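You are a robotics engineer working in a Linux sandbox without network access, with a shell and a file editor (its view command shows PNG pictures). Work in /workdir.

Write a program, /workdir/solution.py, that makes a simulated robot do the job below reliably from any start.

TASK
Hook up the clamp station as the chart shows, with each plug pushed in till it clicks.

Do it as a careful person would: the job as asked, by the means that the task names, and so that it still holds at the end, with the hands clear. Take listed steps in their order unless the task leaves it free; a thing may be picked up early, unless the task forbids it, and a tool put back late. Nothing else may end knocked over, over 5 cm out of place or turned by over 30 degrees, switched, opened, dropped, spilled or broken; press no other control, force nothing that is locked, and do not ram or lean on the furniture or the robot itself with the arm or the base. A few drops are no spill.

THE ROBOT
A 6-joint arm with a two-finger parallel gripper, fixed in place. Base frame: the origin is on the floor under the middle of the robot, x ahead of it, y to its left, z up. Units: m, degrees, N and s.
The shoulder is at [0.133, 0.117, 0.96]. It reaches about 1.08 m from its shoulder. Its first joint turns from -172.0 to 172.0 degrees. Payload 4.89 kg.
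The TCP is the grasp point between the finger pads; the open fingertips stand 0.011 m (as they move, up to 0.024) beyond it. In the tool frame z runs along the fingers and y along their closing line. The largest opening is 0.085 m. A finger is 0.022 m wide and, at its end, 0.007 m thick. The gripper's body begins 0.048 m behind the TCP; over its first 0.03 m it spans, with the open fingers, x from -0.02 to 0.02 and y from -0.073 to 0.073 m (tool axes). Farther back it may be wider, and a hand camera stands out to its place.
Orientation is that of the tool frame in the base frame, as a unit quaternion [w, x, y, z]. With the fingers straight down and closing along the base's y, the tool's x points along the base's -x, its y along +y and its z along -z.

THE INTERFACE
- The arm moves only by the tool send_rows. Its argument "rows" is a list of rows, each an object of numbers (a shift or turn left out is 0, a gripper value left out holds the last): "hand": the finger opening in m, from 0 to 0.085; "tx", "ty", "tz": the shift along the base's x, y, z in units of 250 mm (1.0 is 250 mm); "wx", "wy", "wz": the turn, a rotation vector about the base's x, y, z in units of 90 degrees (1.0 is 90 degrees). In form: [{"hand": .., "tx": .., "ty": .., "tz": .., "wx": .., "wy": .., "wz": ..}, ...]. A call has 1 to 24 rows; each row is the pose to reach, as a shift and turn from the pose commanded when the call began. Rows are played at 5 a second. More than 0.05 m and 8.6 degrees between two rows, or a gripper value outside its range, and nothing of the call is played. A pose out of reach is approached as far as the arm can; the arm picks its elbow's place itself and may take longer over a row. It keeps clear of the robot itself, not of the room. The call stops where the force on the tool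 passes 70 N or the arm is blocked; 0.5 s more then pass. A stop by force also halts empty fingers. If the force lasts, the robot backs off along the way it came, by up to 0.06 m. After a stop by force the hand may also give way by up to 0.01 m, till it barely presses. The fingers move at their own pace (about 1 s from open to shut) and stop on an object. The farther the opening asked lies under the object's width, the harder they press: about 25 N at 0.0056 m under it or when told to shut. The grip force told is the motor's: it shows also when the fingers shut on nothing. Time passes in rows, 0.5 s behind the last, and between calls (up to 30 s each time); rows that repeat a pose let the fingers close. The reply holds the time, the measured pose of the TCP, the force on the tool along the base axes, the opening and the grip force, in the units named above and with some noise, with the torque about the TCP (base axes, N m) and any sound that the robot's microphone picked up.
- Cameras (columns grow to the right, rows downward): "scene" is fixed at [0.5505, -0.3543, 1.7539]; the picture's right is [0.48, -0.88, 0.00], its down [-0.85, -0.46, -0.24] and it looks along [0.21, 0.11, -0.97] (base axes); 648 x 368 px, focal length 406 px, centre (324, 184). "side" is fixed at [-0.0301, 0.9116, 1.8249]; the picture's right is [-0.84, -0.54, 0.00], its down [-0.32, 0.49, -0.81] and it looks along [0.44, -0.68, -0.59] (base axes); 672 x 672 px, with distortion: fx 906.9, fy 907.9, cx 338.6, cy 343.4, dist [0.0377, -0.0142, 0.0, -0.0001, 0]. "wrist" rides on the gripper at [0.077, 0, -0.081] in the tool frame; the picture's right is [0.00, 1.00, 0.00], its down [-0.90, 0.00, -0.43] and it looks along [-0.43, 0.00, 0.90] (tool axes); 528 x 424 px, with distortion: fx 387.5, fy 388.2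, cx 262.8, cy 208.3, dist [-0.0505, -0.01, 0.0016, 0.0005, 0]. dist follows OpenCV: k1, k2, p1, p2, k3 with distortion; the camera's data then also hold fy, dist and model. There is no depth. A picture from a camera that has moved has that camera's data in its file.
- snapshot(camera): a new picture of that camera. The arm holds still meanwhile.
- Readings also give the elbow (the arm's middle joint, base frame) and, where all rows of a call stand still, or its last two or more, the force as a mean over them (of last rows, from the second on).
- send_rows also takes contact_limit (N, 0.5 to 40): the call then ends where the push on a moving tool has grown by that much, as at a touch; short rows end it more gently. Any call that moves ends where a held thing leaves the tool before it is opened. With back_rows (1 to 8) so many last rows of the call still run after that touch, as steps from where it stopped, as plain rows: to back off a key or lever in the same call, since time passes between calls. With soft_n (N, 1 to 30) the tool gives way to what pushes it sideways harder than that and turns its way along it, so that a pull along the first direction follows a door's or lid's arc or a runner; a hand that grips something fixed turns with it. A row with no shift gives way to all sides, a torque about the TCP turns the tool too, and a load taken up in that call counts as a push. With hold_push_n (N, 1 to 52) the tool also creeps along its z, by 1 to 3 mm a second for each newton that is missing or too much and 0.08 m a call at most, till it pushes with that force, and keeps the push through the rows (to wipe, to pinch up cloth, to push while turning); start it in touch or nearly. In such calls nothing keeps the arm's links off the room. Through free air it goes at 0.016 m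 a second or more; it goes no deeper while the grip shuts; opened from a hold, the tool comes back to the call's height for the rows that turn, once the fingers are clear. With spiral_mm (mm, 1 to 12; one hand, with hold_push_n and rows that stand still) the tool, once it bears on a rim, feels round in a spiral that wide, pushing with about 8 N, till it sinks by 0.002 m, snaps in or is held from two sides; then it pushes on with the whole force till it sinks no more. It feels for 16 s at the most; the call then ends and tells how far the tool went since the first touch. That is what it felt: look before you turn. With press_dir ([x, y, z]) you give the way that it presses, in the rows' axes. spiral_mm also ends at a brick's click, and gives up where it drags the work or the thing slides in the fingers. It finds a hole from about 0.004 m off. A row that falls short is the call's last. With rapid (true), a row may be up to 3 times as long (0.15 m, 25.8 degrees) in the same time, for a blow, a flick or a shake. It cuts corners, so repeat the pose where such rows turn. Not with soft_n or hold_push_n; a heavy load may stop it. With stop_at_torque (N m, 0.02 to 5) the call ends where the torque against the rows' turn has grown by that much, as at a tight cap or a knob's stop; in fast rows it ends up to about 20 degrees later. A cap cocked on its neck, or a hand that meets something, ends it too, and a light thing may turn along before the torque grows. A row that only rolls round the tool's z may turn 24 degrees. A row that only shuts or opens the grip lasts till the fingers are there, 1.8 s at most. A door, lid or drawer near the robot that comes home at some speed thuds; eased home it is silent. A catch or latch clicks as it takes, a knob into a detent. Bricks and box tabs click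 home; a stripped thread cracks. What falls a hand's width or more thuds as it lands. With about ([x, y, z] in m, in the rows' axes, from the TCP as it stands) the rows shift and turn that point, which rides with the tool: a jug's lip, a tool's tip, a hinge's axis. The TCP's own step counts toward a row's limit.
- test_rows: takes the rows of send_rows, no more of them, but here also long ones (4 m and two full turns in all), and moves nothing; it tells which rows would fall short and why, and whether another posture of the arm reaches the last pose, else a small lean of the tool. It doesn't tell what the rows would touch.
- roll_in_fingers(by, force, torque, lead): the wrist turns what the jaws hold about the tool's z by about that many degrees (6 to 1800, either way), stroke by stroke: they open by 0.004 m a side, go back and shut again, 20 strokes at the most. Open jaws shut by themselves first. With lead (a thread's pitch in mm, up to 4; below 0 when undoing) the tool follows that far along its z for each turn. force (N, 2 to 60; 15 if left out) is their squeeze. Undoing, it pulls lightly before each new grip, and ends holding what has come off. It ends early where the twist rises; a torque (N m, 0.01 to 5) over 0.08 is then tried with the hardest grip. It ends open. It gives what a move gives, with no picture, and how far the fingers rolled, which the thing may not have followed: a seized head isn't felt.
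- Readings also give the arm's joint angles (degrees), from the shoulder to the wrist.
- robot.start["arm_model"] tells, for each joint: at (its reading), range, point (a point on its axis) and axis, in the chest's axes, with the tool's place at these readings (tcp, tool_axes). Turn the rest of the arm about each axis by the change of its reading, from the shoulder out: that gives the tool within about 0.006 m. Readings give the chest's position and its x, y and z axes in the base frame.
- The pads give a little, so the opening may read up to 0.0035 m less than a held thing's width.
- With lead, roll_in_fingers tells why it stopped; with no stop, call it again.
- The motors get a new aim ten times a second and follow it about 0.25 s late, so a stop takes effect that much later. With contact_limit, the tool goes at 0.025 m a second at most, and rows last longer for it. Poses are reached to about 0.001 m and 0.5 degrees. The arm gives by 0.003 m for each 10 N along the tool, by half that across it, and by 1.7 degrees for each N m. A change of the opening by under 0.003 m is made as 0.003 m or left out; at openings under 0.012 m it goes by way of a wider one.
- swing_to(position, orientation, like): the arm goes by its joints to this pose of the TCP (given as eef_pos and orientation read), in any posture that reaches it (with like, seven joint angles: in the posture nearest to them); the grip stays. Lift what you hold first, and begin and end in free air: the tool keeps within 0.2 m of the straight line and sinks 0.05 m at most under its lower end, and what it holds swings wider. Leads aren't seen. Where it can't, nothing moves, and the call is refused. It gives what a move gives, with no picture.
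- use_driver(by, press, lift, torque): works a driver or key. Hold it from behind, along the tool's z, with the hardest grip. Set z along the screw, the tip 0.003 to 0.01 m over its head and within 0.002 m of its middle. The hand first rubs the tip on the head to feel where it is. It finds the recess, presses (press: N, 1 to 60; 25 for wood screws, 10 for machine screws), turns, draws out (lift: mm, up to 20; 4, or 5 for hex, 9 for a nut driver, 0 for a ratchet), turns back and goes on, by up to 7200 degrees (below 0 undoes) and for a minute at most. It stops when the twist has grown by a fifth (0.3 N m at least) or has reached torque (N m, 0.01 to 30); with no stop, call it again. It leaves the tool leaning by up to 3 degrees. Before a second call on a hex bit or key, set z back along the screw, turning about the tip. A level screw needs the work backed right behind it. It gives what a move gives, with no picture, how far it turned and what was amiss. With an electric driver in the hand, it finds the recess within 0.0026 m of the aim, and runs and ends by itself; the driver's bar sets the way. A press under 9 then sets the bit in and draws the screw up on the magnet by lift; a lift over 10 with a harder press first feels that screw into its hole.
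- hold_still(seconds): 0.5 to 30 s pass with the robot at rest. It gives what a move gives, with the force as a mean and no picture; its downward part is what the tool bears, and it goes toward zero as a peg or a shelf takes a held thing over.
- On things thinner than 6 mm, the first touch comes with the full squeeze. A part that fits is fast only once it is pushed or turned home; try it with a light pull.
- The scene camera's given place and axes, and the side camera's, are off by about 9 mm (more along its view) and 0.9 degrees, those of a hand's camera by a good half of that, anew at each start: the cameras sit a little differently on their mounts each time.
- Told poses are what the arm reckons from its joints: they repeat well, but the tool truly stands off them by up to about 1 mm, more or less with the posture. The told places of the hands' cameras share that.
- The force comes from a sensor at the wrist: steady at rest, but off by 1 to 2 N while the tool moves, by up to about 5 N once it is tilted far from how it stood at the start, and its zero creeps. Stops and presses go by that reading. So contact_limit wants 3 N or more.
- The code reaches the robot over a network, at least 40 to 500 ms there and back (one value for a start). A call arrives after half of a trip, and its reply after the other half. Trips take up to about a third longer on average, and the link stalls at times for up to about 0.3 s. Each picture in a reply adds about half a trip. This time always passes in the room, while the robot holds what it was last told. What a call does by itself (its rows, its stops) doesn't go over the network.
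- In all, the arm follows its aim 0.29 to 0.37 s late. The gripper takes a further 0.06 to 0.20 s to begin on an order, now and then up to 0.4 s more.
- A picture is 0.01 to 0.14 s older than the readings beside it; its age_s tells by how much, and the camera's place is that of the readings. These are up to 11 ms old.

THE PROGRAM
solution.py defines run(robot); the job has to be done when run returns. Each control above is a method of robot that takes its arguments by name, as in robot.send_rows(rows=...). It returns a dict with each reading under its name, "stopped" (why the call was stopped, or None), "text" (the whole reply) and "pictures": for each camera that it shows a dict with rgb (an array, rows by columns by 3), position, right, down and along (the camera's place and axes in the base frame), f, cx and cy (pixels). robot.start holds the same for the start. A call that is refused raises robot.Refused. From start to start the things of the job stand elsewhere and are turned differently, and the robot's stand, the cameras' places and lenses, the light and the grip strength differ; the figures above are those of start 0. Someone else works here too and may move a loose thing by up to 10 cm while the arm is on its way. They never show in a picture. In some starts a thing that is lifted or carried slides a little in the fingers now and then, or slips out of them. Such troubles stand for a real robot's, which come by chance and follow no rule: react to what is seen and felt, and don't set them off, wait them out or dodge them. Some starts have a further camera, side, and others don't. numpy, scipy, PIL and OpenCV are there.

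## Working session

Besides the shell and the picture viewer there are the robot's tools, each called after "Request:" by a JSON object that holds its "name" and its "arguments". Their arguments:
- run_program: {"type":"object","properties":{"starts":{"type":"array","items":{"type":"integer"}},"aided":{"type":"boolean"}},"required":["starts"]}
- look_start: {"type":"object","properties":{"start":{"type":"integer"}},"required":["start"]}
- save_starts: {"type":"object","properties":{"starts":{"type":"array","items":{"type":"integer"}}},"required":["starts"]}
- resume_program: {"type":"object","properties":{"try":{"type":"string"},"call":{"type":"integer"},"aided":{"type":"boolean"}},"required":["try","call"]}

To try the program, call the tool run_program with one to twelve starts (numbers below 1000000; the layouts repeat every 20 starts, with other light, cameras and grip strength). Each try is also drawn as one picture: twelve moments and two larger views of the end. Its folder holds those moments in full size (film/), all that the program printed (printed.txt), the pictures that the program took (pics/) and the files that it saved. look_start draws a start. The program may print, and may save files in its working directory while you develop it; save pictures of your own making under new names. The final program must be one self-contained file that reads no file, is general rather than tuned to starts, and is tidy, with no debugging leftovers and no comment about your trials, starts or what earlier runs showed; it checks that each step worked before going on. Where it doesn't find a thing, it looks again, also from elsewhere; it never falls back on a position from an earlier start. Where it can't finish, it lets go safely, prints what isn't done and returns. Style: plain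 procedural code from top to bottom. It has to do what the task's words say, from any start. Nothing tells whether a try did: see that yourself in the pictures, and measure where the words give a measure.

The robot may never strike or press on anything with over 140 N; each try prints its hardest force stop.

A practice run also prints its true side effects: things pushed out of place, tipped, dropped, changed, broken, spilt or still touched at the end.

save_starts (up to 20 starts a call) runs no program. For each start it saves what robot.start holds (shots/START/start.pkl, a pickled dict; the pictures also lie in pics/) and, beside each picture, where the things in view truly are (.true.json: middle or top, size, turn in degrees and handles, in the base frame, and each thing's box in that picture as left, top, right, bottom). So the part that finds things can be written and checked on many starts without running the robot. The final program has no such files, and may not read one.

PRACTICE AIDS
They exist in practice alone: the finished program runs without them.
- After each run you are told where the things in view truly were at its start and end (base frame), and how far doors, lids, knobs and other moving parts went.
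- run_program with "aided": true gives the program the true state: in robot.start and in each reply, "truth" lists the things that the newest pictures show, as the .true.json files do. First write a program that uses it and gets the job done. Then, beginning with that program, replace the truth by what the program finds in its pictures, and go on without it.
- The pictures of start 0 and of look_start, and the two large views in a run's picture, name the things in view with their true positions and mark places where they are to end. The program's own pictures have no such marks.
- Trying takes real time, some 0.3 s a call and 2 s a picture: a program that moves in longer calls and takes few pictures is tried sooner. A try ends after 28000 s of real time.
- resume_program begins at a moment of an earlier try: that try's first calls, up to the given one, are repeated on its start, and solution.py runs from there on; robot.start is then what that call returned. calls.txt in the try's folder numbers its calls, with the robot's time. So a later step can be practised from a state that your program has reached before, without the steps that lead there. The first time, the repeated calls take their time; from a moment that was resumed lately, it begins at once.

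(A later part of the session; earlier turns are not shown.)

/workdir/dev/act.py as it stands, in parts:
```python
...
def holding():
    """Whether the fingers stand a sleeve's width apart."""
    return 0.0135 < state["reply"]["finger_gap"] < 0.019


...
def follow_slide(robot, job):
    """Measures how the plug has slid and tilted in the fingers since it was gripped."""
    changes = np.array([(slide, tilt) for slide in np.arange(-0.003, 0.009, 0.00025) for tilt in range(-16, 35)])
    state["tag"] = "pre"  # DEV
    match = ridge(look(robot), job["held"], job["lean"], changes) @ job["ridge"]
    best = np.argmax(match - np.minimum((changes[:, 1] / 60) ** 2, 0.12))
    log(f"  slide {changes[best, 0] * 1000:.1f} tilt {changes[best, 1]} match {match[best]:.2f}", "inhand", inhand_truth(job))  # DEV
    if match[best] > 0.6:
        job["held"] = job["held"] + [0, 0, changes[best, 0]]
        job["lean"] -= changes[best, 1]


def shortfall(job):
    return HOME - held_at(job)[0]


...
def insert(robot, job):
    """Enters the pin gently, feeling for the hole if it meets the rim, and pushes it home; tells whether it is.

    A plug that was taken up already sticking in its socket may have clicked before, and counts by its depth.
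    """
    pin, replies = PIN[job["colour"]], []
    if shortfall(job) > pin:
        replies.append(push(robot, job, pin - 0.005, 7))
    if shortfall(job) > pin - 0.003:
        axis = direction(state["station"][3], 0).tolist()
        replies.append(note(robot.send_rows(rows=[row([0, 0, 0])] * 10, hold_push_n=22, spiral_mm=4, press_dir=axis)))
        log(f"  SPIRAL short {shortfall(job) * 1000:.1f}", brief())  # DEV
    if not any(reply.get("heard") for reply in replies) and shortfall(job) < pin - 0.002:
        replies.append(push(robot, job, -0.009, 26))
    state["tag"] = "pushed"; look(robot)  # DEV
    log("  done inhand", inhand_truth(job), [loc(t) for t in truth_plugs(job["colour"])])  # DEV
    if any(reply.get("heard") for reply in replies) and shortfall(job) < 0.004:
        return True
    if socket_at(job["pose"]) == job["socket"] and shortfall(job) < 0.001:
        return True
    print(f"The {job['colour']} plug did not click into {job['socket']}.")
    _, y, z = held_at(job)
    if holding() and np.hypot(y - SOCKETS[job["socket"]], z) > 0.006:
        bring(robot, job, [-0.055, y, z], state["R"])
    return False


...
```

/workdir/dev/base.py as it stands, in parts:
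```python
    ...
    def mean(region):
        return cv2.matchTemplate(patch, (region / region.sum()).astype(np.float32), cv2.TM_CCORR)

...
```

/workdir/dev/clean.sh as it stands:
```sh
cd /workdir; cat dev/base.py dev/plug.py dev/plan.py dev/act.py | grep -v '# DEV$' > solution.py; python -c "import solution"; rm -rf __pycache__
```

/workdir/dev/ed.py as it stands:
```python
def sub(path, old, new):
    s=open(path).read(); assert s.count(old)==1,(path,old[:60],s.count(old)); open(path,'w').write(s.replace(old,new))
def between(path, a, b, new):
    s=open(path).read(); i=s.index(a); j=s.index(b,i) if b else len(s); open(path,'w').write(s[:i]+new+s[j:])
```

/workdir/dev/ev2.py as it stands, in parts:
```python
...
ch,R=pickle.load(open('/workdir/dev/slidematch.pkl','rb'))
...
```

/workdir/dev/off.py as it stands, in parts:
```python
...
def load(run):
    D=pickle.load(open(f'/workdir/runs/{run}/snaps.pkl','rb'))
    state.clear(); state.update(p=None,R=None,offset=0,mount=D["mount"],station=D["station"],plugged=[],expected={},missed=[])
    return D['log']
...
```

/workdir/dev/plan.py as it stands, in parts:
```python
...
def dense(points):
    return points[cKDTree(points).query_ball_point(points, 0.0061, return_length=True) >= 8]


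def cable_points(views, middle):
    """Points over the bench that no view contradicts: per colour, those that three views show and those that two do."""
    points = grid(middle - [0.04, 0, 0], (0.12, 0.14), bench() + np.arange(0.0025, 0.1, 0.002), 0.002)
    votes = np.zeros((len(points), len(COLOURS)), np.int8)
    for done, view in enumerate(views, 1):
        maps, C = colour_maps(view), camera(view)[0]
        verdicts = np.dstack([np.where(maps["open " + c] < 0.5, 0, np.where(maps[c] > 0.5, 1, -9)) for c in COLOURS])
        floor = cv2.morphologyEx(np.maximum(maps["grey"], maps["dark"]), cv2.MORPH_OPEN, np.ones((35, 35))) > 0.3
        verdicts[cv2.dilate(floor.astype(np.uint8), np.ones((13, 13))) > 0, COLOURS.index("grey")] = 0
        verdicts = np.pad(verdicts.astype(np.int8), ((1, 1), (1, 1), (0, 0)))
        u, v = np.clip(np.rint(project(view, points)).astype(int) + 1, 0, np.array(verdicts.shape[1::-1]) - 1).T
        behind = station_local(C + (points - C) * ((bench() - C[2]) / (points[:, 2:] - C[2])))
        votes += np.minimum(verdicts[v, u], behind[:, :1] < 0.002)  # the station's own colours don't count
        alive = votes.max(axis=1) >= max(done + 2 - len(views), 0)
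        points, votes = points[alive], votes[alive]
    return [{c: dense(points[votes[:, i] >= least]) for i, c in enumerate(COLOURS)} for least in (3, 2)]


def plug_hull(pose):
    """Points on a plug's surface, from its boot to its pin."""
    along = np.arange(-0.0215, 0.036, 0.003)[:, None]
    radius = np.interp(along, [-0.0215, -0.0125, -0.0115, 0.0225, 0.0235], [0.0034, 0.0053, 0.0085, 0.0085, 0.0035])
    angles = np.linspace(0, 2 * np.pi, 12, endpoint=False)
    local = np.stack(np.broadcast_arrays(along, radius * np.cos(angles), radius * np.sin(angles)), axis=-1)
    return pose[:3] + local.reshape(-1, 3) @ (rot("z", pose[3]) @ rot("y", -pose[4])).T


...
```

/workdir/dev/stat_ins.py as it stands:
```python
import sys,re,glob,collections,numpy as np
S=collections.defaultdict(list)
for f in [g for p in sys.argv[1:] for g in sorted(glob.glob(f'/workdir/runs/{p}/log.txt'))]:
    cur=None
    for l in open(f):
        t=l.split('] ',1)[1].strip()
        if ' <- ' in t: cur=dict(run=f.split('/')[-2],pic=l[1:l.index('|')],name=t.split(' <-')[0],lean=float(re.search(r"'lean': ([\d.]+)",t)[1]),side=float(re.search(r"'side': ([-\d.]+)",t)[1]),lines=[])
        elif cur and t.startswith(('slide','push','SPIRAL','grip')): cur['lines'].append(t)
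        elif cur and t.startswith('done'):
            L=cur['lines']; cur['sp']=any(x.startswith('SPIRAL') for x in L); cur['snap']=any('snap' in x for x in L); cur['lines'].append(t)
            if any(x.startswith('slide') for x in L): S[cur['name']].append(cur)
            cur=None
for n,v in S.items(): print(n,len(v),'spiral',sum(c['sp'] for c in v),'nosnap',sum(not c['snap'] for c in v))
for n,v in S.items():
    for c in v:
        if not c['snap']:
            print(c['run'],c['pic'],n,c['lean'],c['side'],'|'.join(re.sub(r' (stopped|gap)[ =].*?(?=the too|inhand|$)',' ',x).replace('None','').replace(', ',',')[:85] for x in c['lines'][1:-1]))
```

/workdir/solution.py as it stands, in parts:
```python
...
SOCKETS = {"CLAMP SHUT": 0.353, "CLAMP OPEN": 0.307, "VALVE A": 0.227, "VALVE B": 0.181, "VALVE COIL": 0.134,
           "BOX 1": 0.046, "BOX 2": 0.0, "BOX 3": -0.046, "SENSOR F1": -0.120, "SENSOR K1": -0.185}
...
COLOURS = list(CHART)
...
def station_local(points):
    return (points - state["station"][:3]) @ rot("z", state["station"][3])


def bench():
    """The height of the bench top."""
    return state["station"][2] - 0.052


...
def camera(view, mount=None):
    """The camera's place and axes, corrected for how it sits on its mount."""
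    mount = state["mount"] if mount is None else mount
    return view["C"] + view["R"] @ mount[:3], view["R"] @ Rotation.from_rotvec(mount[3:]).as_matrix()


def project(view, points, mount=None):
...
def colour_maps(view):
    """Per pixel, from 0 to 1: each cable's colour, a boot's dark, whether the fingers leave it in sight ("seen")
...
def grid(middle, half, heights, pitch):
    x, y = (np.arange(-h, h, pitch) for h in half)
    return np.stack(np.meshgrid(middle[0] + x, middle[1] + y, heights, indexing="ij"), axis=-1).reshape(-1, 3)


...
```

View /workdir/v/a.png

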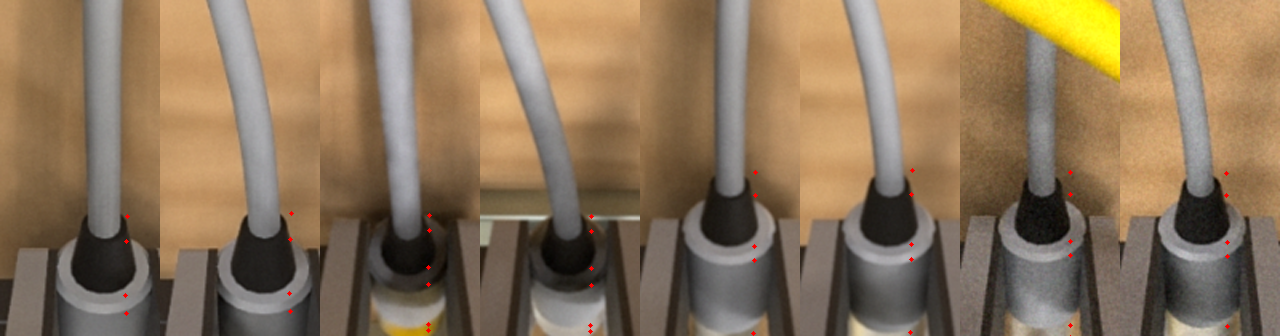

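```bash
cd /workdir; cat >> dev/ev2.py <<'EOF'
print()
s,t=ch[:,0]*1000,ch[:,1]
T=[r for r in T if abs(r['d'][1])<60]
def ev(name,pen,show=False):
    E=[];n=0
    for r in R:
        b=np.argmax(r['m']-pen); r['e2']=ch[b]*[1000,1] if r['m'][b]>0.6 else np.zeros(2)
    for r in T: e=r['e2']-r['d']; E.append(-e[0]+0.6*e[1])
    E=np.abs(E); print(name,'tip err >2:',np.sum(E>2),'>3:',np.sum(E>3),'>4:',np.sum(E>4),'mean',E.mean().round(2),'| COIL tilt>2:',sum(abs(r['e2'][1])>2 for r in R if r['socket']=='VALVE COIL'),'others',sum(abs(r['e2'][1])>2 for r in R if r['socket']!='VALVE COIL'))
    if show: print([(r['socket'][-5:],*r['est'].round(1).tolist(),'>',*r['e2'].round(1).tolist(),*(r['d'].round(1).tolist() if 'd' in r else [])) for r in R if abs(r['e2'][1]-r['est'][1])>1.5 and r['socket']!='VALVE COIL'])
ev('old',np.minimum((t/60)**2,0.12))
for a,cap in ((0.02,0.12),(0.03,0.12),(0.04,0.15),(0.06,0.15),(0.06,0.2)): ev(f'L1 {a} {cap}',np.minimum(a*abs(t),cap),a==0.04)
for a,cap in ((0.05,0.15),(0.1,0.15)): ev(f'both {a}',np.minimum(a*np.minimum(abs(s),abs(t)/2)*(s*t<0),cap)+np.minimum(0.015*abs(t),0.1),a==0.1)
EOF
python dev/ev2.py | tail -11
```

```text
old tip err >2: 19 >3: 10 >4: 2 mean 0.79 | COIL tilt>2: 17 others 31
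L1 0.02 0.12 tip err >2: 7 >3: 2 >4: 1 mean 0.64 | COIL tilt>2: 1 others 19
L1 0.03 0.12 tip err >2: 8 >3: 5 >4: 2 mean 0.66 | COIL tilt>2: 0 others 16
L1 0.04 0.15 tip err >2: 10 >3: 6 >4: 3 mean 0.67 | COIL tilt>2: 0 others 12
[('LVE B', -1.0, -3.0, '>', -2.2, 0.0, -0.5, -4.2), (' OPEN', 1.0, -2.0, '>', 0.3, 0.0, 0.3, 0.3), ('LVE B', -1.2, 2.0, '>', -0.5, 0.0, -1.0, 3.0), (' SHUT', -0.5, 3.0, '>', 0.3, 1.0, -0.2, 2.9), ('BOX 1', -0.7, 2.0, '>', 0.0, 0.0, -0.6, -0.4), (' SHUT', 0.8, 3.0, '>', 2.0, 0.0, 0.7, 2.9), ('BOX 1', 0.3, 2.0, '>', 1.0, 0.0, -0.2, 2.7), ('OR F1', 1.0, -2.0, '>', 0.3, 0.0, 0.2, -0.3), (' SHUT', 0.8, -2.0, '>', 0.0, 0.0, 0.0, 0.2), ('BOX 2', 1.0, -2.0, '>', 0.3, 0.0), ('BOX 2', 2.5, -6.0, '>', -0.2, 0.0), ('BOX 2', 2.3, -6.0, '>', -0.5, 0.0), ('BOX 1', 1.0, -2.0, '>', 0.3, 0.0), (' SHUT', 1.5, -2.0, '>', 0.8, 0.0), ('LVE B', 1.5, -3.0, '>', 0.3, 0.0), ('OR F1', 0.3, -5.0, '>', -2.0, 0.0), ('BOX 1', 0.8, 4.0, '>', 2.5, 0.0), ('BOX 3', 1.5, -2.0, '>', 1.0, 0.0), ('BOX 3', -1.5, 4.0, '>', 0.0, 0.0), ('LVE B', -0.7, -4.0, '>', -2.2, 0.0), (' OPEN', 0.0, 4.0, '>', 0.5, 2.0), ('LVE B', -0.2, -4.0, '>', -1.0, -2.0), ('BOX 3', 0.3, -2.0, '>', -0.5, 0.0), ('OR F1', -0.5, 2.0, '>', 0.0, 0.0), ('BOX 3', 0.5, 3.0, '>', 1.8, 0.0), ('OR K1', 2.5, -4.0, '>', 0.8, 0.0), ('LVE A', 0.8, 2.0, '>', 1.5, 0.0), ('LVE A', -0.5, 2.0, '>', 0.3, 0.0), ('BOX 2', 1.3, -3.0, '>', 0.0, 0.0), ('BOX 1', -0.5, 2.0, '>', 0.0, 0.0), (' SHUT', 0.0, -2.0, '>', -0.7, 0.0, 0.5, -0.0), ('OR F1', 0.8, 5.0, '>', 3.0, 0.0, 1.3, 4.2), ('BOX 1', -0.2, 4.0, '>', 1.3, 0.0, -0.4, 2.6)]
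L1 0.06 0.15 tip err >2: 13 >3: 6 >4: 3 mean 0.67 | COIL tilt>2: 0 others 13
L1 0.06 0.2 tip err >2: 14 >3: 7 >4: 3 mean 0.68 | COIL tilt>2: 0 others 5
both 0.05 tip err >2: 5 >3: 2 >4: 1 mean 0.61 | COIL tilt>2: 0 others 20
both 0.1 tip err >2: 6 >3: 2 >4: 1 mean 0.6 | COIL tilt>2: 0 others 19
[(' OPEN', 1.0, -2.0, '>', 0.3, 0.0, 0.3, 0.3), ('OR F1', 1.3, -2.0, '>', 0.5, 0.0, 0.5, -0.0), ('LVE B', -1.2, 2.0, '>', -0.5, 0.0, -1.0, 3.0), ('BOX 1', -0.7, 2.0, '>', 0.0, 0.0, -0.6, -0.4), (' SHUT', 3.0, -2.0, '>', 2.3, 0.0, 3.6, -1.2), ('OR F1', 1.0, -2.0, '>', 0.3, 0.0, 0.2, -0.3), ('OR K1', 1.0, -2.0, '>', 0.3, 0.0, -0.0, 0.0), (' SHUT', 0.8, -2.0, '>', 0.0, 0.0, 0.0, 0.2), ('BOX 2', 1.0, -2.0, '>', 0.3, 0.0), ('BOX 2', 2.5, -6.0, '>', -0.2, 0.0), ('BOX 2', 2.3, -6.0, '>', -0.5, 0.0), ('BOX 1', 1.0, -2.0, '>', 0.3, 0.0), (' SHUT', 1.5, -2.0, '>', 0.8, 0.0), ('LVE B', 1.5, -3.0, '>', 0.3, 0.0), ('LVE A', 2.8, -4.0, '>', 1.5, -1.0), ('BOX 3', 1.5, -2.0, '>', 1.0, 0.0), ('BOX 3', -1.5, 4.0, '>', 0.0, 0.0), (' OPEN', 8.5, -10.0, '>', 0.0, 0.0), ('BOX 3', 0.3, -2.0, '>', -0.5, 0.0), ('OR F1', -0.5, 2.0, '>', 0.0, 0.0), ('OR K1', 2.5, -4.0, '>', 0.8, 0.0), (' OPEN', -1.5, 2.0, '>', -0.7, 0.0), ('BOX 2', 1.3, -3.0, '>', 0.0, 0.0), ('BOX 1', -0.5, 2.0, '>', 0.0, 0.0)]
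```

```bash
cd /workdir; cat >> dev/stat_ins.py <<'EOF'
print()
for kind,names in (('hose',('VALVE A','VALVE B','CLAMP SHUT','CLAMP OPEN')),('lead',('BOX 1','BOX 2','BOX 3','SENSOR F1','SENSOR K1'))):
  for first in (1,0):
    C=[c for n in names for c in S[n] if (c['side']!=0)==first]; W=[]
    for c in C:
        for x in c['lines']:
            m=x.startswith('SPIRAL') and re.search(r'the too=(\[.*?\])',x)
            if m: W.append(np.array(eval(m[1]))[1:]*1000)
    W=np.array(W); print(kind,'first' if first else 'second',len(C),'spirals',len(W),'mean',W.mean(0).round(1),'z:',np.sort(W[:,1]).round(1).tolist())
EOF
python dev/stat_ins.py '014*' '015*' '017*' '019*' | tail -4
python - <<'EOF'
import glob,cv2,numpy as np
F=sorted(glob.glob('/workdir/runs/019_start167/pics/*_wrist.png'))[1:]
print(len(F)); calls=[l.split() for l in open('/workdir/runs/019_start167/calls.txt')]
snaps=[int(c[0]) for c in calls if c[3]=='snapshot']
import json
sel=[i for i,f in enumerate(F) if i>44 and json.load(open(f[:-3]+'json'))['along'][2]<-0.985]
sel=[i for i in sel if i+1 in sel]; print(sel)
ims=[]
for i in sel[:12]:
    im=cv2.imread(F[i])[:330]; cv2.putText(im,str(i),(5,22),0,0.8,(0,255,255),2); ims.append(im)
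while len(ims)%4: ims.append(ims[0]*0)
cv2.imwrite('/workdir/v/a.png',cv2.resize(np.vstack([np.hstack(ims[i:i+4]) for i in range(0,len(ims),4)]),None,fx=.7,fy=.7,interpolation=cv2.INTER_AREA))
EOF
```

```text
hose first 84 spirals 15 mean [0.1 0.3] z: [-1.4, -1.2, -1.0, -0.3, -0.2, -0.1, -0.1, 0.0, 0.5, 0.5, 0.8, 0.9, 1.3, 1.5, 3.0]
hose second 85 spirals 12 mean [0.  0.3] z: [-1.1, -1.0, -0.3, 0.0, 0.2, 0.3, 0.3, 0.7, 0.8, 0.9, 1.3, 1.6]
lead first 106 spirals 31 mean [0.  0.1] z: [-1.7, -1.5, -1.5, -0.9, -0.9, -0.9, -0.8, -0.6, -0.6, -0.5, -0.4, -0.4, -0.4, -0.4, -0.3, -0.1, -0.1, 0.0, 0.1, 0.2, 0.3, 0.5, 0.6, 0.7, 0.8, 0.8, 0.9, 0.9, 1.5, 1.6, 5.1]
lead second 113 spirals 27 mean [0.3 0.8] z: [-2.9, -1.6, -1.3, -0.7, -0.6, -0.5, -0.3, 0.0, 0.1, 0.3, 0.3, 0.5, 0.6, 0.8, 0.8, 0.9, 1.3, 1.4, 1.9, 2.0, 2.0, 2.2, 2.4, 2.5, 2.8, 3.1, 3.8]
147
[49, 54, 60, 65, 70, 75, 80, 86, 91, 95, 101, 106, 111, 117, 122, 128, 133, 138, 144]
```

View /workdir/v/a.png

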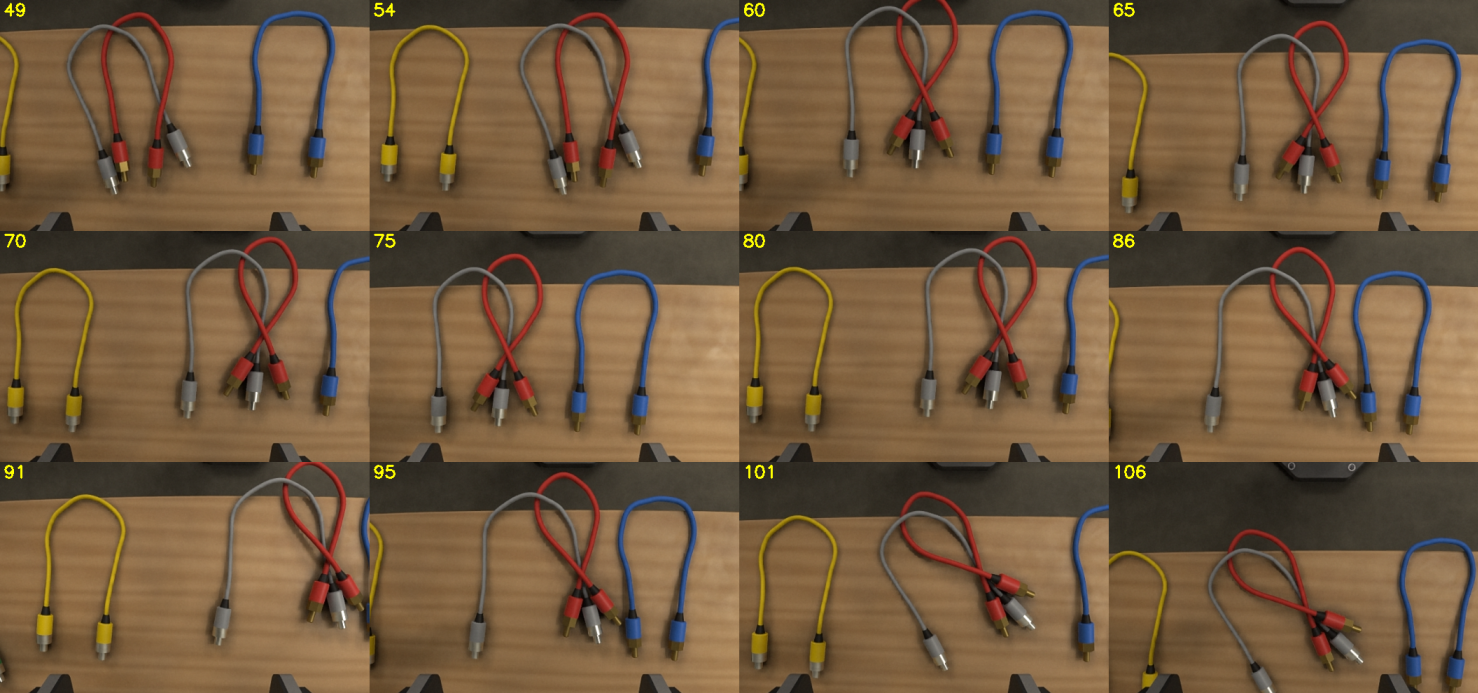

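```bash
cd /workdir; PYTHONPATH=dev python - <<'EOF'
from ed import *
s=open('dev/plan.py').read()
a=s.index('def cable_points('); b=s.index('def plug_hull(')
s=s[:a]+'''def verdicts(view):
    """Per pixel and colour: 1 where it shows, -9 where it doesn't, 0 where that can't be told and in a frame round."""
    maps = colour_maps(view)
    table = np.dstack([np.where(maps["open " + c] < 0.5, 0, np.where(maps[c] > 0.5, 1, -9)) for c in COLOURS])
    floor = cv2.morphologyEx(np.maximum(maps["grey"], maps["dark"]), cv2.MORPH_OPEN, np.ones((35, 35))) > 0.3
    table[cv2.dilate(floor.astype(np.uint8), np.ones((13, 13))) > 0, COLOURS.index("grey")] = 0
    return np.pad(table.astype(np.int8), ((1, 1), (1, 1), (0, 0)))


def cable_points(views, middle):
    """Points over the bench that no view contradicts: per colour, those that three views show and those that two do."""
    tables, layers = [verdicts(view) for view in views], []
    for height in np.arange(0.0025, 0.1, 0.002):
        points = grid(middle - [0.04, 0, 0], (0.12, 0.14), [bench() + height], 0.002)
        votes = np.zeros((len(points), len(COLOURS)), np.int8)
        for done, (view, table) in enumerate(zip(views, tables), 1):
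            C = camera(view)[0]
            u, v = np.clip(np.rint(project(view, points)).astype(int) + 1, 0, np.array(table.shape[1::-1]) - 1).T
            behind = station_local(C + (points - C) * ((bench() - C[2]) / (points[:, 2:] - C[2])))
            votes += np.minimum(table[v, u], behind[:, :1] < 0.002)  # the station's own colours don't count
            alive = votes.max(axis=1) >= max(done + 2 - len(views), 0)
            points, votes = points[alive], votes[alive]
        layers.append((points, votes))
    points, votes = map(np.vstack, zip(*layers))
    return [{c: dense(points[votes[:, i] >= least]) for i, c in enumerate(COLOURS)} for least in (3, 2)]


'''+s[b:]
open('dev/plan.py','w').write(s)
sub('dev/act.py','''    """Measures how the plug has slid and tilted in the fingers since it was gripped."""
''','''    """Measures how the plug has slid and tilted in the fingers since it was gripped.

    A slide and an opposite tilt look much like no change at all, so such a pair needs a clearly better match.
    """
''')
sub('dev/act.py','''    best = np.argmax(match - np.minimum((changes[:, 1] / 60) ** 2, 0.12))
''','''    slide, tilt = changes.T
    opposed = (slide * tilt < 0) * np.minimum(50 * abs(slide), 0.025 * abs(tilt))
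    best = np.argmax(match - np.minimum(opposed, 0.15) - np.minimum(0.015 * abs(tilt), 0.1))
''')
sub('dev/act.py','''[0, 0, changes[best, 0]]
        job["lean"] -= changes[best, 1]''','''[0, 0, slide[best]]
        job["lean"] -= tilt[best]''')
sub('dev/act.py','''    if holding() and np.hypot(y - SOCKETS[job["socket"]], z) > 0.006:
''','''    beside = shortfall(job) < 0.001 and np.hypot(y - SOCKETS[job["socket"]], z) > 0.006
    if holding() and (beside or shortfall(job) > pin - 0.002):
''')
sub('dev/act.py','''    A plug that was taken up already sticking in its socket may have clicked before, and counts by its depth.
''','''    A plug that was taken up already sticking in its socket may have clicked before, and counts by its depth.
    One that jams is left sticking, to be gripped anew; one that missed the hole is drawn back.
''')
EOF
sh dev/clean.sh; awk 'length>120{print FNR": "length}' solution.py; python dev/replay_last.py 019_start178 blue "VALVE B,CLAMP SHUT,CLAMP OPEN"; sh dev/build.sh; python dev/regress.py 017_start119 2>/dev/null | cut -c1-190 | head -4; rm -f dev/slide_*.pkl
```

```text
import 89
True [ 0.685 -0.225  0.792  0.013] survey 129
cable_points 0.4 s peak MB 61 rss 183
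study 2.3 s peak MB 62 rss 184
1 plugs, cost 0.0 rss 184
017_start119 31 84 | 017_start119 31 84 | differ: 17
   (10, 'over') [ 0.7211 -0.0263  0.7481  6.2488  0.      0.7293 -0.0981  0.7481  8.8965  0.    ] [ 0.7211 -0.0263  0.7481  6.0364  0.      0.7293 -0.0981  0.7481  8.9017  0.    ]
   (19, 'job') [ 0.8055 -0.0104  0.7481  9.2475 -0.6022  0.8818 15.      0.353   1.      0.    ] [ 0.8055 -0.0104  0.7481  9.238  -0.6013  0.8819 15.      0.353   1.      0.    ]
   (28, 'job') [  0.71     0.1234   0.7484 -25.8332  -0.0694   2.9175  15.       0.307    2.       0.    ] [  0.71     0.1234   0.7484 -25.8381  -0.065    2.9174  15.       0.307    2.      
```

```bash
cd /workdir; sh dev/clean.sh; cp solution.py old/sol020_clean.py; rm -rf runs/00[1-9]_*/snaps.pkl
```

```text
(no output)
```

Request:
{"name": "run_program", "arguments": {"starts": [201,204,206,208,210,219,217,218,202,212,213,200], "aided": false}}

```text
start 201: the program ran to its end; ended at 722 s after 329 calls; force stops 0; side effects: none; picture: runs/020_start201/film.png
truly, at the start (base frame, m): blue hose middle [0.643, 0.154, 0.744]; blue plug middle [0.718, 0.229, 0.748], turned -65.0 degrees; blue plug middle [0.749, 0.164, 0.748], turned -65.0 degrees; red hose middle [0.61, -0.018, 0.746]; red plug middle [0.683, 0.059, 0.748], turned -63.0 degrees; red plug middle [0.714, 0.003, 0.749], turned -60.0 degrees; grey lead middle [0.635, -0.064, 0.744]; grey plug middle [0.739, -0.082, 0.748], turned -120.0 degrees; grey plug middle [0.703, -0.144, 0.748], turned -120.0 degrees; yellow lead middle [0.679, -0.227, 0.744]; yellow plug middle [0.778, -0.194, 0.748], turned -91.0 degrees; yellow plug middle [0.778, -0.262, 0.748], turned -90.0 degrees; green lead middle [0.628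, -0.325, 0.744]; green plug middle [0.729, -0.335, 0.748], turned -115.0 degrees; green plug middle [0.712, -0.387, 0.748], turned -108.0 degrees
truly, at the end (base frame, m): blue hose middle [0.721, 0.094, 0.779]; blue plug middle [0.82, 0.132, 0.792], turned -90.0 degrees; blue plug middle [0.82, 0.052, 0.792], turned -90.0 degrees; red hose middle [0.727, 0.092, 0.781]; red plug middle [0.82, 0.178, 0.792], turned -89.0 degrees; red plug middle [0.82, 0.006, 0.792], turned -91.0 degrees; grey lead middle [0.724, -0.109, 0.774]; grey plug middle [0.818, -0.041, 0.792], turned -90.0 degrees; grey plug middle [0.818, -0.175, 0.792], turned -90.0 degrees; yellow lead middle [0.726, -0.213, 0.78]; yellow plug middle [0.819, -0.129, 0.792], turned -90.0 degrees; yellow plug middle [0.819, -0.295, 0.792], turned -90.0 degrees; green lead middle [0.74, -0.284, 0.779]; green plug middle [0.818, -0.36, 0.792], turned -90.0 degrees; green plug middle [0.818, -0.221, 0.792], turned -90.0 degrees
Done: all ten plugs are home.

start 204: the program ran to its end; ended at 885 s after 538 calls; force stops 0; side effects: none; picture: runs/020_start204/film.png
truly, at the start (base frame, m): blue hose middle [0.75, 0.141, 0.744]; blue plug middle [0.856, 0.148, 0.748], turned -106.0 degrees; blue plug middle [0.836, 0.079, 0.748], turned -106.0 degrees; red hose middle [0.66, -0.01, 0.744]; red plug middle [0.767, -0.015, 0.748], turned -112.0 degrees; red plug middle [0.74, -0.082, 0.748], turned -112.0 degrees; grey lead middle [0.714, -0.216, 0.747]; grey plug middle [0.797, -0.149, 0.748], turned -71.0 degrees; grey plug middle [0.818, -0.218, 0.748], turned -69.0 degrees; yellow lead middle [0.692, -0.302, 0.745]; yellow plug middle [0.795, -0.282, 0.749], turned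 -101.0 degrees; yellow plug middle [0.784, -0.358, 0.748], turned -99.0 degrees; green lead middle [0.64, -0.397, 0.743]; green plug middle [0.743, -0.419, 0.748], turned -121.0 degrees; green plug middle [0.705, -0.48, 0.748], turned -121.0 degrees
truly, at the end (base frame, m): blue hose middle [0.771, -0.007, 0.779]; blue plug middle [0.87, 0.032, 0.792], turned -90.0 degrees; blue plug middle [0.87, -0.048, 0.792], turned -90.0 degrees; red hose middle [0.777, -0.008, 0.78]; red plug middle [0.87, 0.078, 0.792], turned -89.0 degrees; red plug middle [0.87, -0.094, 0.792], turned -91.0 degrees; grey lead middle [0.773, -0.208, 0.781]; grey plug middle [0.868, -0.141, 0.792], turned -90.0 degrees; grey plug middle [0.868, -0.275, 0.792], turned -90.0 degrees; yellow lead middle [0.776, -0.311, 0.778]; yellow plug middle [0.868, -0.229, 0.792], turned -90.0 degrees; yellow plug middle [0.868, -0.395, 0.792], turned -90.0 degrees; green lead middle [0.79, -0.384, 0.777]; green plug middle [0.868, -0.46, 0.792], turned -90.0 degrees; green plug middle [0.868, -0.321, 0.792], turned -90.0 degrees
No loose green plug is in sight; looking along the bench's edge.
No loose green plug is in sight; looking along the bench's edge.
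The fingers have no room at the green plug.
Done: all ten plugs are home.

start 206: the program ran to its end; ended at 692 s after 384 calls; force stops 0; side effects: none; picture: runs/020_start206/film.png
truly, at the start (base frame, m): blue hose middle [0.54, 0.17, 0.744]; blue plug middle [0.646, 0.184, 0.748], turned -102.0 degrees; blue plug middle [0.631, 0.114, 0.748], turned -102.0 degrees; red hose middle [0.582, -0.112, 0.746]; red plug middle [0.68, -0.073, 0.748], turned -89.0 degrees; red plug middle [0.686, -0.144, 0.748], turned -89.0 degrees; grey lead middle [0.582, -0.145, 0.744]; grey plug middle [0.681, -0.109, 0.748], turned -90.0 degrees; grey plug middle [0.681, -0.181, 0.748], turned -90.0 degrees; yellow lead middle [0.542, -0.311, 0.747]; yellow plug middle [0.622, -0.228, 0.748], turned -59.0 degrees; yellow plug middle [0.638, -0.304, 0.748], turned -61.0 degrees; green lead middle [0.555, -0.399, 0.745]; green plug middle [0.642, -0.366, 0.749], turned -95.0 degrees; green plug middle [0.666, -0.43, 0.748], turned -90.0 degrees
truly, at the end (base frame, m): blue hose middle [0.62, 0.043, 0.781]; blue plug middle [0.72, 0.082, 0.792], turned -90.0 degrees; blue plug middle [0.72, 0.002, 0.792], turned -90.0 degrees; red hose middle [0.627, 0.042, 0.782]; red plug middle [0.72, 0.128, 0.792], turned -90.0 degrees; red plug middle [0.72, -0.044, 0.792], turned -91.0 degrees; grey lead middle [0.624, -0.157, 0.777]; grey plug middle [0.718, -0.091, 0.792], turned -90.0 degrees; grey plug middle [0.718, -0.225, 0.792], turned -91.0 degrees; yellow lead middle [0.625, -0.264, 0.782]; yellow plug middle [0.718, -0.179, 0.792], turned -90.0 degrees; yellow plug middle [0.718, -0.345, 0.792], turned -90.0 degrees; green lead middle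 [0.624, -0.339, 0.777]; green plug middle [0.718, -0.271, 0.792], turned -90.0 degrees; green plug middle [0.718, -0.41, 0.792], turned -91.0 degrees
Done: all ten plugs are home.

start 208: the program ran to its end; ended at 728 s after 419 calls; force stops 0; side effects: none; picture: runs/020_start208/film.png
truly, at the start (base frame, m): blue hose middle [0.492, 0.055, 0.745]; blue plug middle [0.58, 0.116, 0.748], turned -75.0 degrees; blue plug middle [0.599, 0.038, 0.749], turned -79.0 degrees; red hose middle [0.582, 0.055, 0.744]; red plug middle [0.683, 0.09, 0.748], turned -91.0 degrees; red plug middle [0.682, 0.017, 0.748], turned -91.0 degrees; grey lead middle [0.544, -0.084, 0.744]; grey plug middle [0.64, -0.04, 0.748], turned -85.0 degrees; grey plug middle [0.646, -0.111, 0.748], turned -85.0 degrees; yellow lead middle [0.557, -0.217, 0.744]; yellow plug middle [0.653, -0.174, 0.748], turned -86.0 degrees; yellow plug middle [0.658, -0.246, 0.748], turned -86.0 degrees; green lead middle [0.585, -0.36, 0.744]; green plug middle [0.689, -0.344, 0.748], turned -102.0 degrees; green plug middle [0.675, -0.415, 0.748], turned -102.0 degrees
truly, at the end (base frame, m): blue hose middle [0.621, 0.091, 0.777]; blue plug middle [0.72, 0.132, 0.792], turned -90.0 degrees; blue plug middle [0.72, 0.052, 0.792], turned -90.0 degrees; red hose middle [0.626, 0.092, 0.781]; red plug middle [0.719, 0.177, 0.792], turned -88.0 degrees; red plug middle [0.72, 0.007, 0.792], turned -92.0 degrees; grey lead middle [0.624, -0.108, 0.775]; grey plug middle [0.718, -0.041, 0.792], turned -90.0 degrees; grey plug middle [0.718, -0.175, 0.792], turned -90.0 degrees; yellow lead middle [0.626, -0.214, 0.779]; yellow plug middle [0.718, -0.129, 0.792],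 turned -90.0 degrees; yellow plug middle [0.718, -0.295, 0.792], turned -90.0 degrees; green lead middle [0.64, -0.284, 0.778]; green plug middle [0.718, -0.36, 0.792], turned -90.0 degrees; green plug middle [0.718, -0.221, 0.792], turned -90.0 degrees
The fingers met something on their way down to the blue plug.
Done: all ten plugs are home.

start 210: the program ran to its end; ended at 685 s after 346 calls; force stops 0; side effects: none; picture: runs/020_start210/film.png
truly, at the start (base frame, m): blue hose middle [0.684, 0.136, 0.744]; blue plug middle [0.784, 0.174, 0.748], turned -89.0 degrees; blue plug middle [0.785, 0.102, 0.748], turned -89.0 degrees; red hose middle [0.614, 0.003, 0.744]; red plug middle [0.72, -0.005, 0.748], turned -114.0 degrees; red plug middle [0.691, -0.07, 0.748], turned -114.0 degrees; grey lead middle [0.627, -0.141, 0.744]; grey plug middle [0.731, -0.129, 0.748], turned -103.0 degrees; grey plug middle [0.715, -0.199, 0.748], turned -103.0 degrees; yellow lead middle [0.644, -0.33, 0.746]; yellow plug middle [0.718, -0.256, 0.748], turned -64.0 degrees; yellow plug middle [0.746, -0.313, 0.749], turned -63.0 degrees; green lead middle [0.679, -0.386, 0.744]; green plug middle [0.784, -0.39, 0.748], turned -112.0 degrees; green plug middle [0.758, -0.456, 0.748], turned -112.0 degrees
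truly, at the end (base frame, m): blue hose middle [0.721, 0.043, 0.779]; blue plug middle [0.82, 0.082, 0.792], turned -90.0 degrees; blue plug middle [0.82, 0.002, 0.792], turned -90.0 degrees; red hose middle [0.727, 0.041, 0.78]; red plug middle [0.82, 0.127, 0.792], turned -89.0 degrees; red plug middle [0.82, -0.044, 0.792], turned -91.0 degrees; grey lead middle [0.725, -0.159, 0.773]; grey plug middle [0.818, -0.091, 0.792], turned -90.0 degrees; grey plug middle [0.818, -0.225, 0.792], turned -90.0 degrees; yellow lead middle [0.726, -0.264, 0.778]; yellow plug middle [0.818, -0.179, 0.792], turned -90.0 degrees; yellow plug middle [0.818, -0.345, 0.791], turned -90.0 degrees; green lead middle [0.741, -0.333, 0.781]; green plug middle [0.818, -0.41, 0.792], turned -90.0 degrees; green plug middle [0.818, -0.272, 0.793], turned -90.0 degrees; station chart middle [1.068, -0.236, 0.873], turned -90.0 degrees
Done: all ten plugs are home.

start 219: the program ran to its end; ended at 813 s after 487 calls; force stops 0; side effects: none; picture: runs/020_start219/film.png
truly, at the start (base frame, m): blue hose middle [0.612, 0.132, 0.744]; blue plug middle [0.718, 0.121, 0.748], turned -116.0 degrees; blue plug middle [0.687, 0.056, 0.748], turned -116.0 degrees; red hose middle [0.634, -0.073, 0.744]; red plug middle [0.73, -0.026, 0.748], turned -84.0 degrees; red plug middle [0.738, -0.097, 0.748], turned -83.0 degrees; grey lead middle [0.618, -0.3, 0.744]; grey plug middle [0.715, -0.261, 0.748], turned -88.0 degrees; grey plug middle [0.718, -0.333, 0.748], turned -88.0 degrees; yellow lead middle [0.697, -0.293, 0.748]; yellow plug middle [0.794, -0.269, 0.748], turned -94.0 degrees; yellow plug middle [0.789, -0.341, 0.748], turned -94.0 degrees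; green lead middle [0.685, -0.44, 0.744]; green plug middle [0.79, -0.43, 0.748], turned -105.0 degrees; green plug middle [0.772, -0.5, 0.748], turned -105.0 degrees
truly, at the end (base frame, m): blue hose middle [0.721, -0.007, 0.78]; blue plug middle [0.82, 0.032, 0.792], turned -90.0 degrees; blue plug middle [0.82, -0.048, 0.792], turned -90.0 degrees; red hose middle [0.726, -0.007, 0.781]; red plug middle [0.82, 0.078, 0.792], turned -89.0 degrees; red plug middle [0.82, -0.093, 0.792], turned -92.0 degrees; grey lead middle [0.724, -0.206, 0.778]; grey plug middle [0.818, -0.141, 0.792], turned -90.0 degrees; grey plug middle [0.818, -0.275, 0.792], turned -90.0 degrees; yellow lead middle [0.74, -0.303, 0.776]; yellow plug middle [0.818, -0.395, 0.792], turned -90.0 degrees; yellow plug middle [0.818, -0.23, 0.792], turned -89.0 degrees; green lead middle [0.74, -0.385, 0.78]; green plug middle [0.818, -0.46, 0.792], turned -90.0 degrees; green plug middle [0.818, -0.321, 0.792], turned -90.0 degrees
The yellow plug was held up on its way.
The yellow plug was held up on its way.
Done: all ten plugs are home.

start 217: the program ran to its end; ended at 660 s after 357 calls; force stops 0; side effects: none; picture: runs/020_start217/film.png
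truly, at the start (base frame, m): blue hose middle [0.506, 0.059, 0.744]; blue plug middle [0.61, 0.081, 0.748], turned -98.0 degrees; blue plug middle [0.601, 0.01, 0.748], turned -98.0 degrees; red hose middle [0.501, -0.076, 0.744]; red plug middle [0.608, -0.068, 0.748], turned -106.0 degrees; red plug middle [0.588, -0.137, 0.748], turned -106.0 degrees; grey lead middle [0.533, -0.207, 0.744]; grey plug middle [0.638, -0.213, 0.748], turned -113.0 degrees; grey plug middle [0.61, -0.279, 0.748], turned -113.0 degrees; yellow lead middle [0.532, -0.34, 0.744]; yellow plug middle [0.638, -0.342, 0.748], turned -111.0 degrees; yellow plug middle [0.612, -0.409, 0.748], turned -111.0 degrees; green lead middle [0.515, -0.543, 0.744]; green plug middle [0.61, -0.498, 0.748], turned -84.0 degrees; green plug middle [0.617, -0.569, 0.748], turned -84.0 degrees
truly, at the end (base frame, m): blue hose middle [0.621, -0.057, 0.779]; blue plug middle [0.72, -0.018, 0.792], turned -90.0 degrees; blue plug middle [0.72, -0.098, 0.792], turned -90.0 degrees; red hose middle [0.627, -0.059, 0.781]; red plug middle [0.72, 0.027, 0.792], turned -89.0 degrees; red plug middle [0.72, -0.144, 0.792], turned -91.0 degrees; grey lead middle [0.624, -0.258, 0.776]; grey plug middle [0.718, -0.191, 0.792], turned -90.0 degrees; grey plug middle [0.718, -0.325, 0.792], turned -90.0 degrees; yellow lead middle [0.626, -0.363, 0.779]; yellow plug middle [0.718, -0.279, 0.792], turned -90.0 degrees; yellow plug middle [0.718, -0.445, 0.792], turned -90.0 degrees; green lead middle [0.64, -0.435, 0.778]; green plug middle [0.718, -0.51, 0.792], turned -90.0 degrees; green plug middle [0.718, -0.371, 0.792], turned -90.0 degrees
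Done: all ten plugs are home.

start 218: the program ran to its end; ended at 689 s after 373 calls; force stops 0; side effects: none; picture: runs/020_start218/film.png
truly, at the start (base frame, m): blue hose middle [0.512, 0.131, 0.744]; blue plug middle [0.612, 0.167, 0.748], turned -90.0 degrees; blue plug middle [0.612, 0.095, 0.748], turned -90.0 degrees; red hose middle [0.493, 0.019, 0.744]; red plug middle [0.598, 0.002, 0.748], turned -119.0 degrees; red plug middle [0.564, -0.061, 0.748], turned -119.0 degrees; grey lead middle [0.539, -0.13, 0.744]; grey plug middle [0.637, -0.092, 0.748], turned -89.0 degrees; grey plug middle [0.638, -0.164, 0.748], turned -89.0 degrees; yellow lead middle [0.506, -0.329, 0.744]; yellow plug middle [0.571, -0.245, 0.748], turned -58.0 degrees; yellow plug middle [0.609, -0.306, 0.748], turned -58.0 degrees; green lead middle [0.516, -0.457, 0.744]; green plug middle [0.607, -0.405, 0.748], turned -80.0 degrees; green plug middle [0.62, -0.476, 0.748], turned -80.0 degrees
truly, at the end (base frame, m): blue hose middle [0.571, 0.044, 0.78]; blue plug middle [0.67, 0.082, 0.792], turned -90.0 degrees; blue plug middle [0.67, 0.002, 0.792], turned -90.0 degrees; red hose middle [0.577, 0.042, 0.781]; red plug middle [0.67, 0.128, 0.792], turned -89.0 degrees; red plug middle [0.67, -0.044, 0.792], turned -91.0 degrees; grey lead middle [0.574, -0.158, 0.776]; grey plug middle [0.668, -0.091, 0.792], turned -90.0 degrees; grey plug middle [0.668, -0.225, 0.792], turned -90.0 degrees; yellow lead middle [0.576, -0.26, 0.78]; yellow plug middle [0.668, -0.179, 0.792], turned -90.0 degrees; yellow plug middle [0.668, -0.345, 0.792], turned -90.0 degrees; green lead middle [0.594, -0.324, 0.78]; green plug middle [0.668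, -0.41, 0.792], turned -90.0 degrees; green plug middle [0.668, -0.271, 0.792], turned -90.0 degrees
Done: all ten plugs are home.

start 202: the program ran to its end; ended at 780 s after 398 calls; force stops 0; side effects: none; picture: runs/020_start202/film.png
truly, at the start (base frame, m): blue hose middle [0.523, 0.109, 0.742]; blue plug middle [0.628, 0.091, 0.748], turned -119.0 degrees; blue plug middle [0.594, 0.028, 0.749], turned -119.0 degrees; red hose middle [0.612, -0.073, 0.744]; red plug middle [0.698, -0.009, 0.748], turned -73.0 degrees; red plug middle [0.719, -0.078, 0.748], turned -73.0 degrees; grey lead middle [0.568, -0.201, 0.744]; grey plug middle [0.67, -0.175, 0.748], turned -96.0 degrees; grey plug middle [0.663, -0.247, 0.748], turned -96.0 degrees; yellow lead middle [0.635, -0.308, 0.744]; yellow plug middle [0.741, -0.305, 0.748], turned -108.0 degrees; yellow plug middle [0.718, -0.373, 0.748], turned -108.0 degrees; green lead middle [0.571, -0.478, 0.744]; green plug middle [0.662, -0.424, 0.748], turned -79.0 degrees; green plug middle [0.675, -0.495, 0.748], turned -79.0 degrees
truly, at the end (base frame, m): blue hose middle [0.67, -0.011, 0.784]; blue plug middle [0.77, 0.032, 0.792], turned -90.0 degrees; blue plug middle [0.77, -0.048, 0.792], turned -90.0 degrees; red hose middle [0.677, -0.008, 0.779]; red plug middle [0.77, 0.078, 0.792], turned -89.0 degrees; red plug middle [0.77, -0.094, 0.792], turned -91.0 degrees; grey lead middle [0.674, -0.207, 0.776]; grey plug middle [0.768, -0.141, 0.792], turned -90.0 degrees; grey plug middle [0.769, -0.275, 0.792], turned -90.0 degrees; yellow lead middle [0.676, -0.313, 0.78]; yellow plug middle [0.768, -0.229, 0.793], turned -89.0 degrees; yellow plug middle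 [0.768, -0.395, 0.792], turned -90.0 degrees; green lead middle [0.69, -0.385, 0.778]; green plug middle [0.768, -0.46, 0.792], turned -90.0 degrees; green plug middle [0.768, -0.321, 0.792], turned -90.0 degrees
Done: all ten plugs are home.

start 212: the program ran to its end; ended at 592 s after 348 calls; force stops 0; side effects: none; picture: runs/020_start212/film.png
truly, at the start (base frame, m): blue hose middle [0.66, 0.008, 0.744]; blue plug middle [0.751, 0.063, 0.748], turned -79.0 degrees; blue plug middle [0.765, -0.008, 0.748], turned -79.0 degrees; red hose middle [0.688, -0.131, 0.744]; red plug middle [0.791, -0.099, 0.748], turned -92.0 degrees; red plug middle [0.788, -0.171, 0.748], turned -92.0 degrees; grey lead middle [0.632, -0.256, 0.744]; grey plug middle [0.728, -0.213, 0.748], turned -86.0 degrees; grey plug middle [0.733, -0.285, 0.748], turned -86.0 degrees; yellow lead middle [0.661, -0.398, 0.744]; yellow plug middle [0.755, -0.348, 0.748], turned -80.0 degrees; yellow plug middle [0.763, -0.418, 0.748], turned -82.0 degrees; green lead middle [0.621, -0.527, 0.744]; green plug middle [0.735, -0.491, 0.748], turned -92.0 degrees; green plug middle [0.686, -0.63, 0.748], turned -130.0 degrees
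truly, at the end (base frame, m): blue hose middle [0.72, -0.057, 0.781]; blue plug middle [0.82, -0.018, 0.792], turned -90.0 degrees; blue plug middle [0.82, -0.098, 0.792], turned -90.0 degrees; red hose middle [0.726, -0.058, 0.782]; red plug middle [0.82, 0.028, 0.792], turned -89.0 degrees; red plug middle [0.82, -0.143, 0.792], turned -92.0 degrees; grey lead middle [0.724, -0.258, 0.776]; grey plug middle [0.818, -0.191, 0.792], turned -90.0 degrees; grey plug middle [0.818, -0.325, 0.792], turned -90.0 degrees; yellow lead middle [0.726, -0.364, 0.778]; yellow plug middle [0.818, -0.279, 0.792], turned -89.0 degrees; yellow plug middle [0.818, -0.445, 0.792], turned -90.0 degrees; green lead middle [0.723, -0.439, 0.778]; green plug middle [0.818, -0.371, 0.792], turned -90.0 degrees; green plug middle [0.818, -0.51, 0.792], turned -90.0 degrees
Done: all ten plugs are home.

start 213: the program ran to its end; ended at 739 s after 328 calls; force stops 0; side effects: none; picture: runs/020_start213/film.png
truly, at the start (base frame, m): blue hose middle [0.516, 0.116, 0.744]; blue plug middle [0.605, 0.174, 0.748], turned -77.0 degrees; blue plug middle [0.622, 0.104, 0.748], turned -77.0 degrees; red hose middle [0.475, -0.051, 0.744]; red plug middle [0.557, 0.018, 0.748], turned -70.0 degrees; red plug middle [0.582, -0.049, 0.748], turned -70.0 degrees; grey lead middle [0.486, -0.187, 0.744]; grey plug middle [0.576, -0.132, 0.748], turned -79.0 degrees; grey plug middle [0.59, -0.202, 0.748], turned -79.0 degrees; yellow lead middle [0.496, -0.315, 0.744]; yellow plug middle [0.588, -0.265, 0.748], turned -81.0 degrees; yellow plug middle [0.599, -0.336, 0.748], turned -81.0 degrees; green lead middle [0.487, -0.44, 0.744]; green plug middle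 [0.581, -0.393, 0.748], turned -83.0 degrees; green plug middle [0.59, -0.464, 0.748], turned -83.0 degrees
truly, at the end (base frame, m): blue hose middle [0.57, 0.043, 0.78]; blue plug middle [0.67, 0.082, 0.792], turned -90.0 degrees; blue plug middle [0.67, 0.002, 0.792], turned -90.0 degrees; red hose middle [0.576, 0.042, 0.781]; red plug middle [0.67, 0.128, 0.792], turned -89.0 degrees; red plug middle [0.67, -0.043, 0.792], turned -92.0 degrees; grey lead middle [0.574, -0.158, 0.774]; grey plug middle [0.668, -0.091, 0.792], turned -90.0 degrees; grey plug middle [0.668, -0.225, 0.792], turned -90.0 degrees; yellow lead middle [0.576, -0.263, 0.78]; yellow plug middle [0.668, -0.179, 0.792], turned -90.0 degrees; yellow plug middle [0.668, -0.345, 0.792], turned -90.0 degrees; green lead middle [0.589, -0.336, 0.779]; green plug middle [0.668, -0.41, 0.792], turned -90.0 degrees; green plug middle [0.668, -0.271, 0.792], turned -90.0 degrees
Done: all ten plugs are home.

start 200: the program ran to its end; ended at 706 s after 418 calls; force stops 0; side effects: none; picture: runs/020_start200/film.png
truly, at the start (base frame, m): blue hose middle [0.653, 0.159, 0.744]; blue plug middle [0.757, 0.137, 0.748], turned -122.0 degrees; blue plug middle [0.719, 0.076, 0.748], turned -121.0 degrees; red hose middle [0.615, -0.106, 0.744]; red plug middle [0.702, -0.043, 0.748], turned -74.0 degrees; red plug middle [0.722, -0.112, 0.748], turned -73.0 degrees; grey lead middle [0.699, -0.199, 0.744]; grey plug middle [0.8, -0.166, 0.748], turned -92.0 degrees; grey plug middle [0.797, -0.238, 0.748], turned -92.0 degrees; yellow lead middle [0.633, -0.348, 0.744]; yellow plug middle [0.73, -0.306, 0.748], turned -86.0 degrees; yellow plug middle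 [0.735, -0.378, 0.748], turned -86.0 degrees; green lead middle [0.655, -0.495, 0.744]; green plug middle [0.754, -0.459, 0.748], turned -90.0 degrees; green plug middle [0.754, -0.531, 0.748], turned -90.0 degrees
truly, at the end (base frame, m): blue hose middle [0.721, -0.007, 0.78]; blue plug middle [0.82, 0.032, 0.792], turned -90.0 degrees; blue plug middle [0.82, -0.048, 0.792], turned -90.0 degrees; red hose middle [0.726, -0.008, 0.781]; red plug middle [0.82, 0.077, 0.792], turned -89.0 degrees; red plug middle [0.82, -0.094, 0.792], turned -92.0 degrees; grey lead middle [0.724, -0.208, 0.775]; grey plug middle [0.818, -0.141, 0.792], turned -90.0 degrees; grey plug middle [0.818, -0.275, 0.792], turned -90.0 degrees; yellow lead middle [0.726, -0.315, 0.779]; yellow plug middle [0.818, -0.229, 0.793], turned -90.0 degrees; yellow plug middle [0.818, -0.395, 0.792], turned -90.0 degrees; green lead middle [0.739, -0.386, 0.778]; green plug middle [0.818, -0.46, 0.792], turned -91.0 degrees; green plug middle [0.818, -0.321, 0.792], turned -90.0 degrees
The blue plug slipped out of the fingers.
No loose yellow plug is in sight; looking along the bench's edge.
Done: all ten plugs are home.
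```

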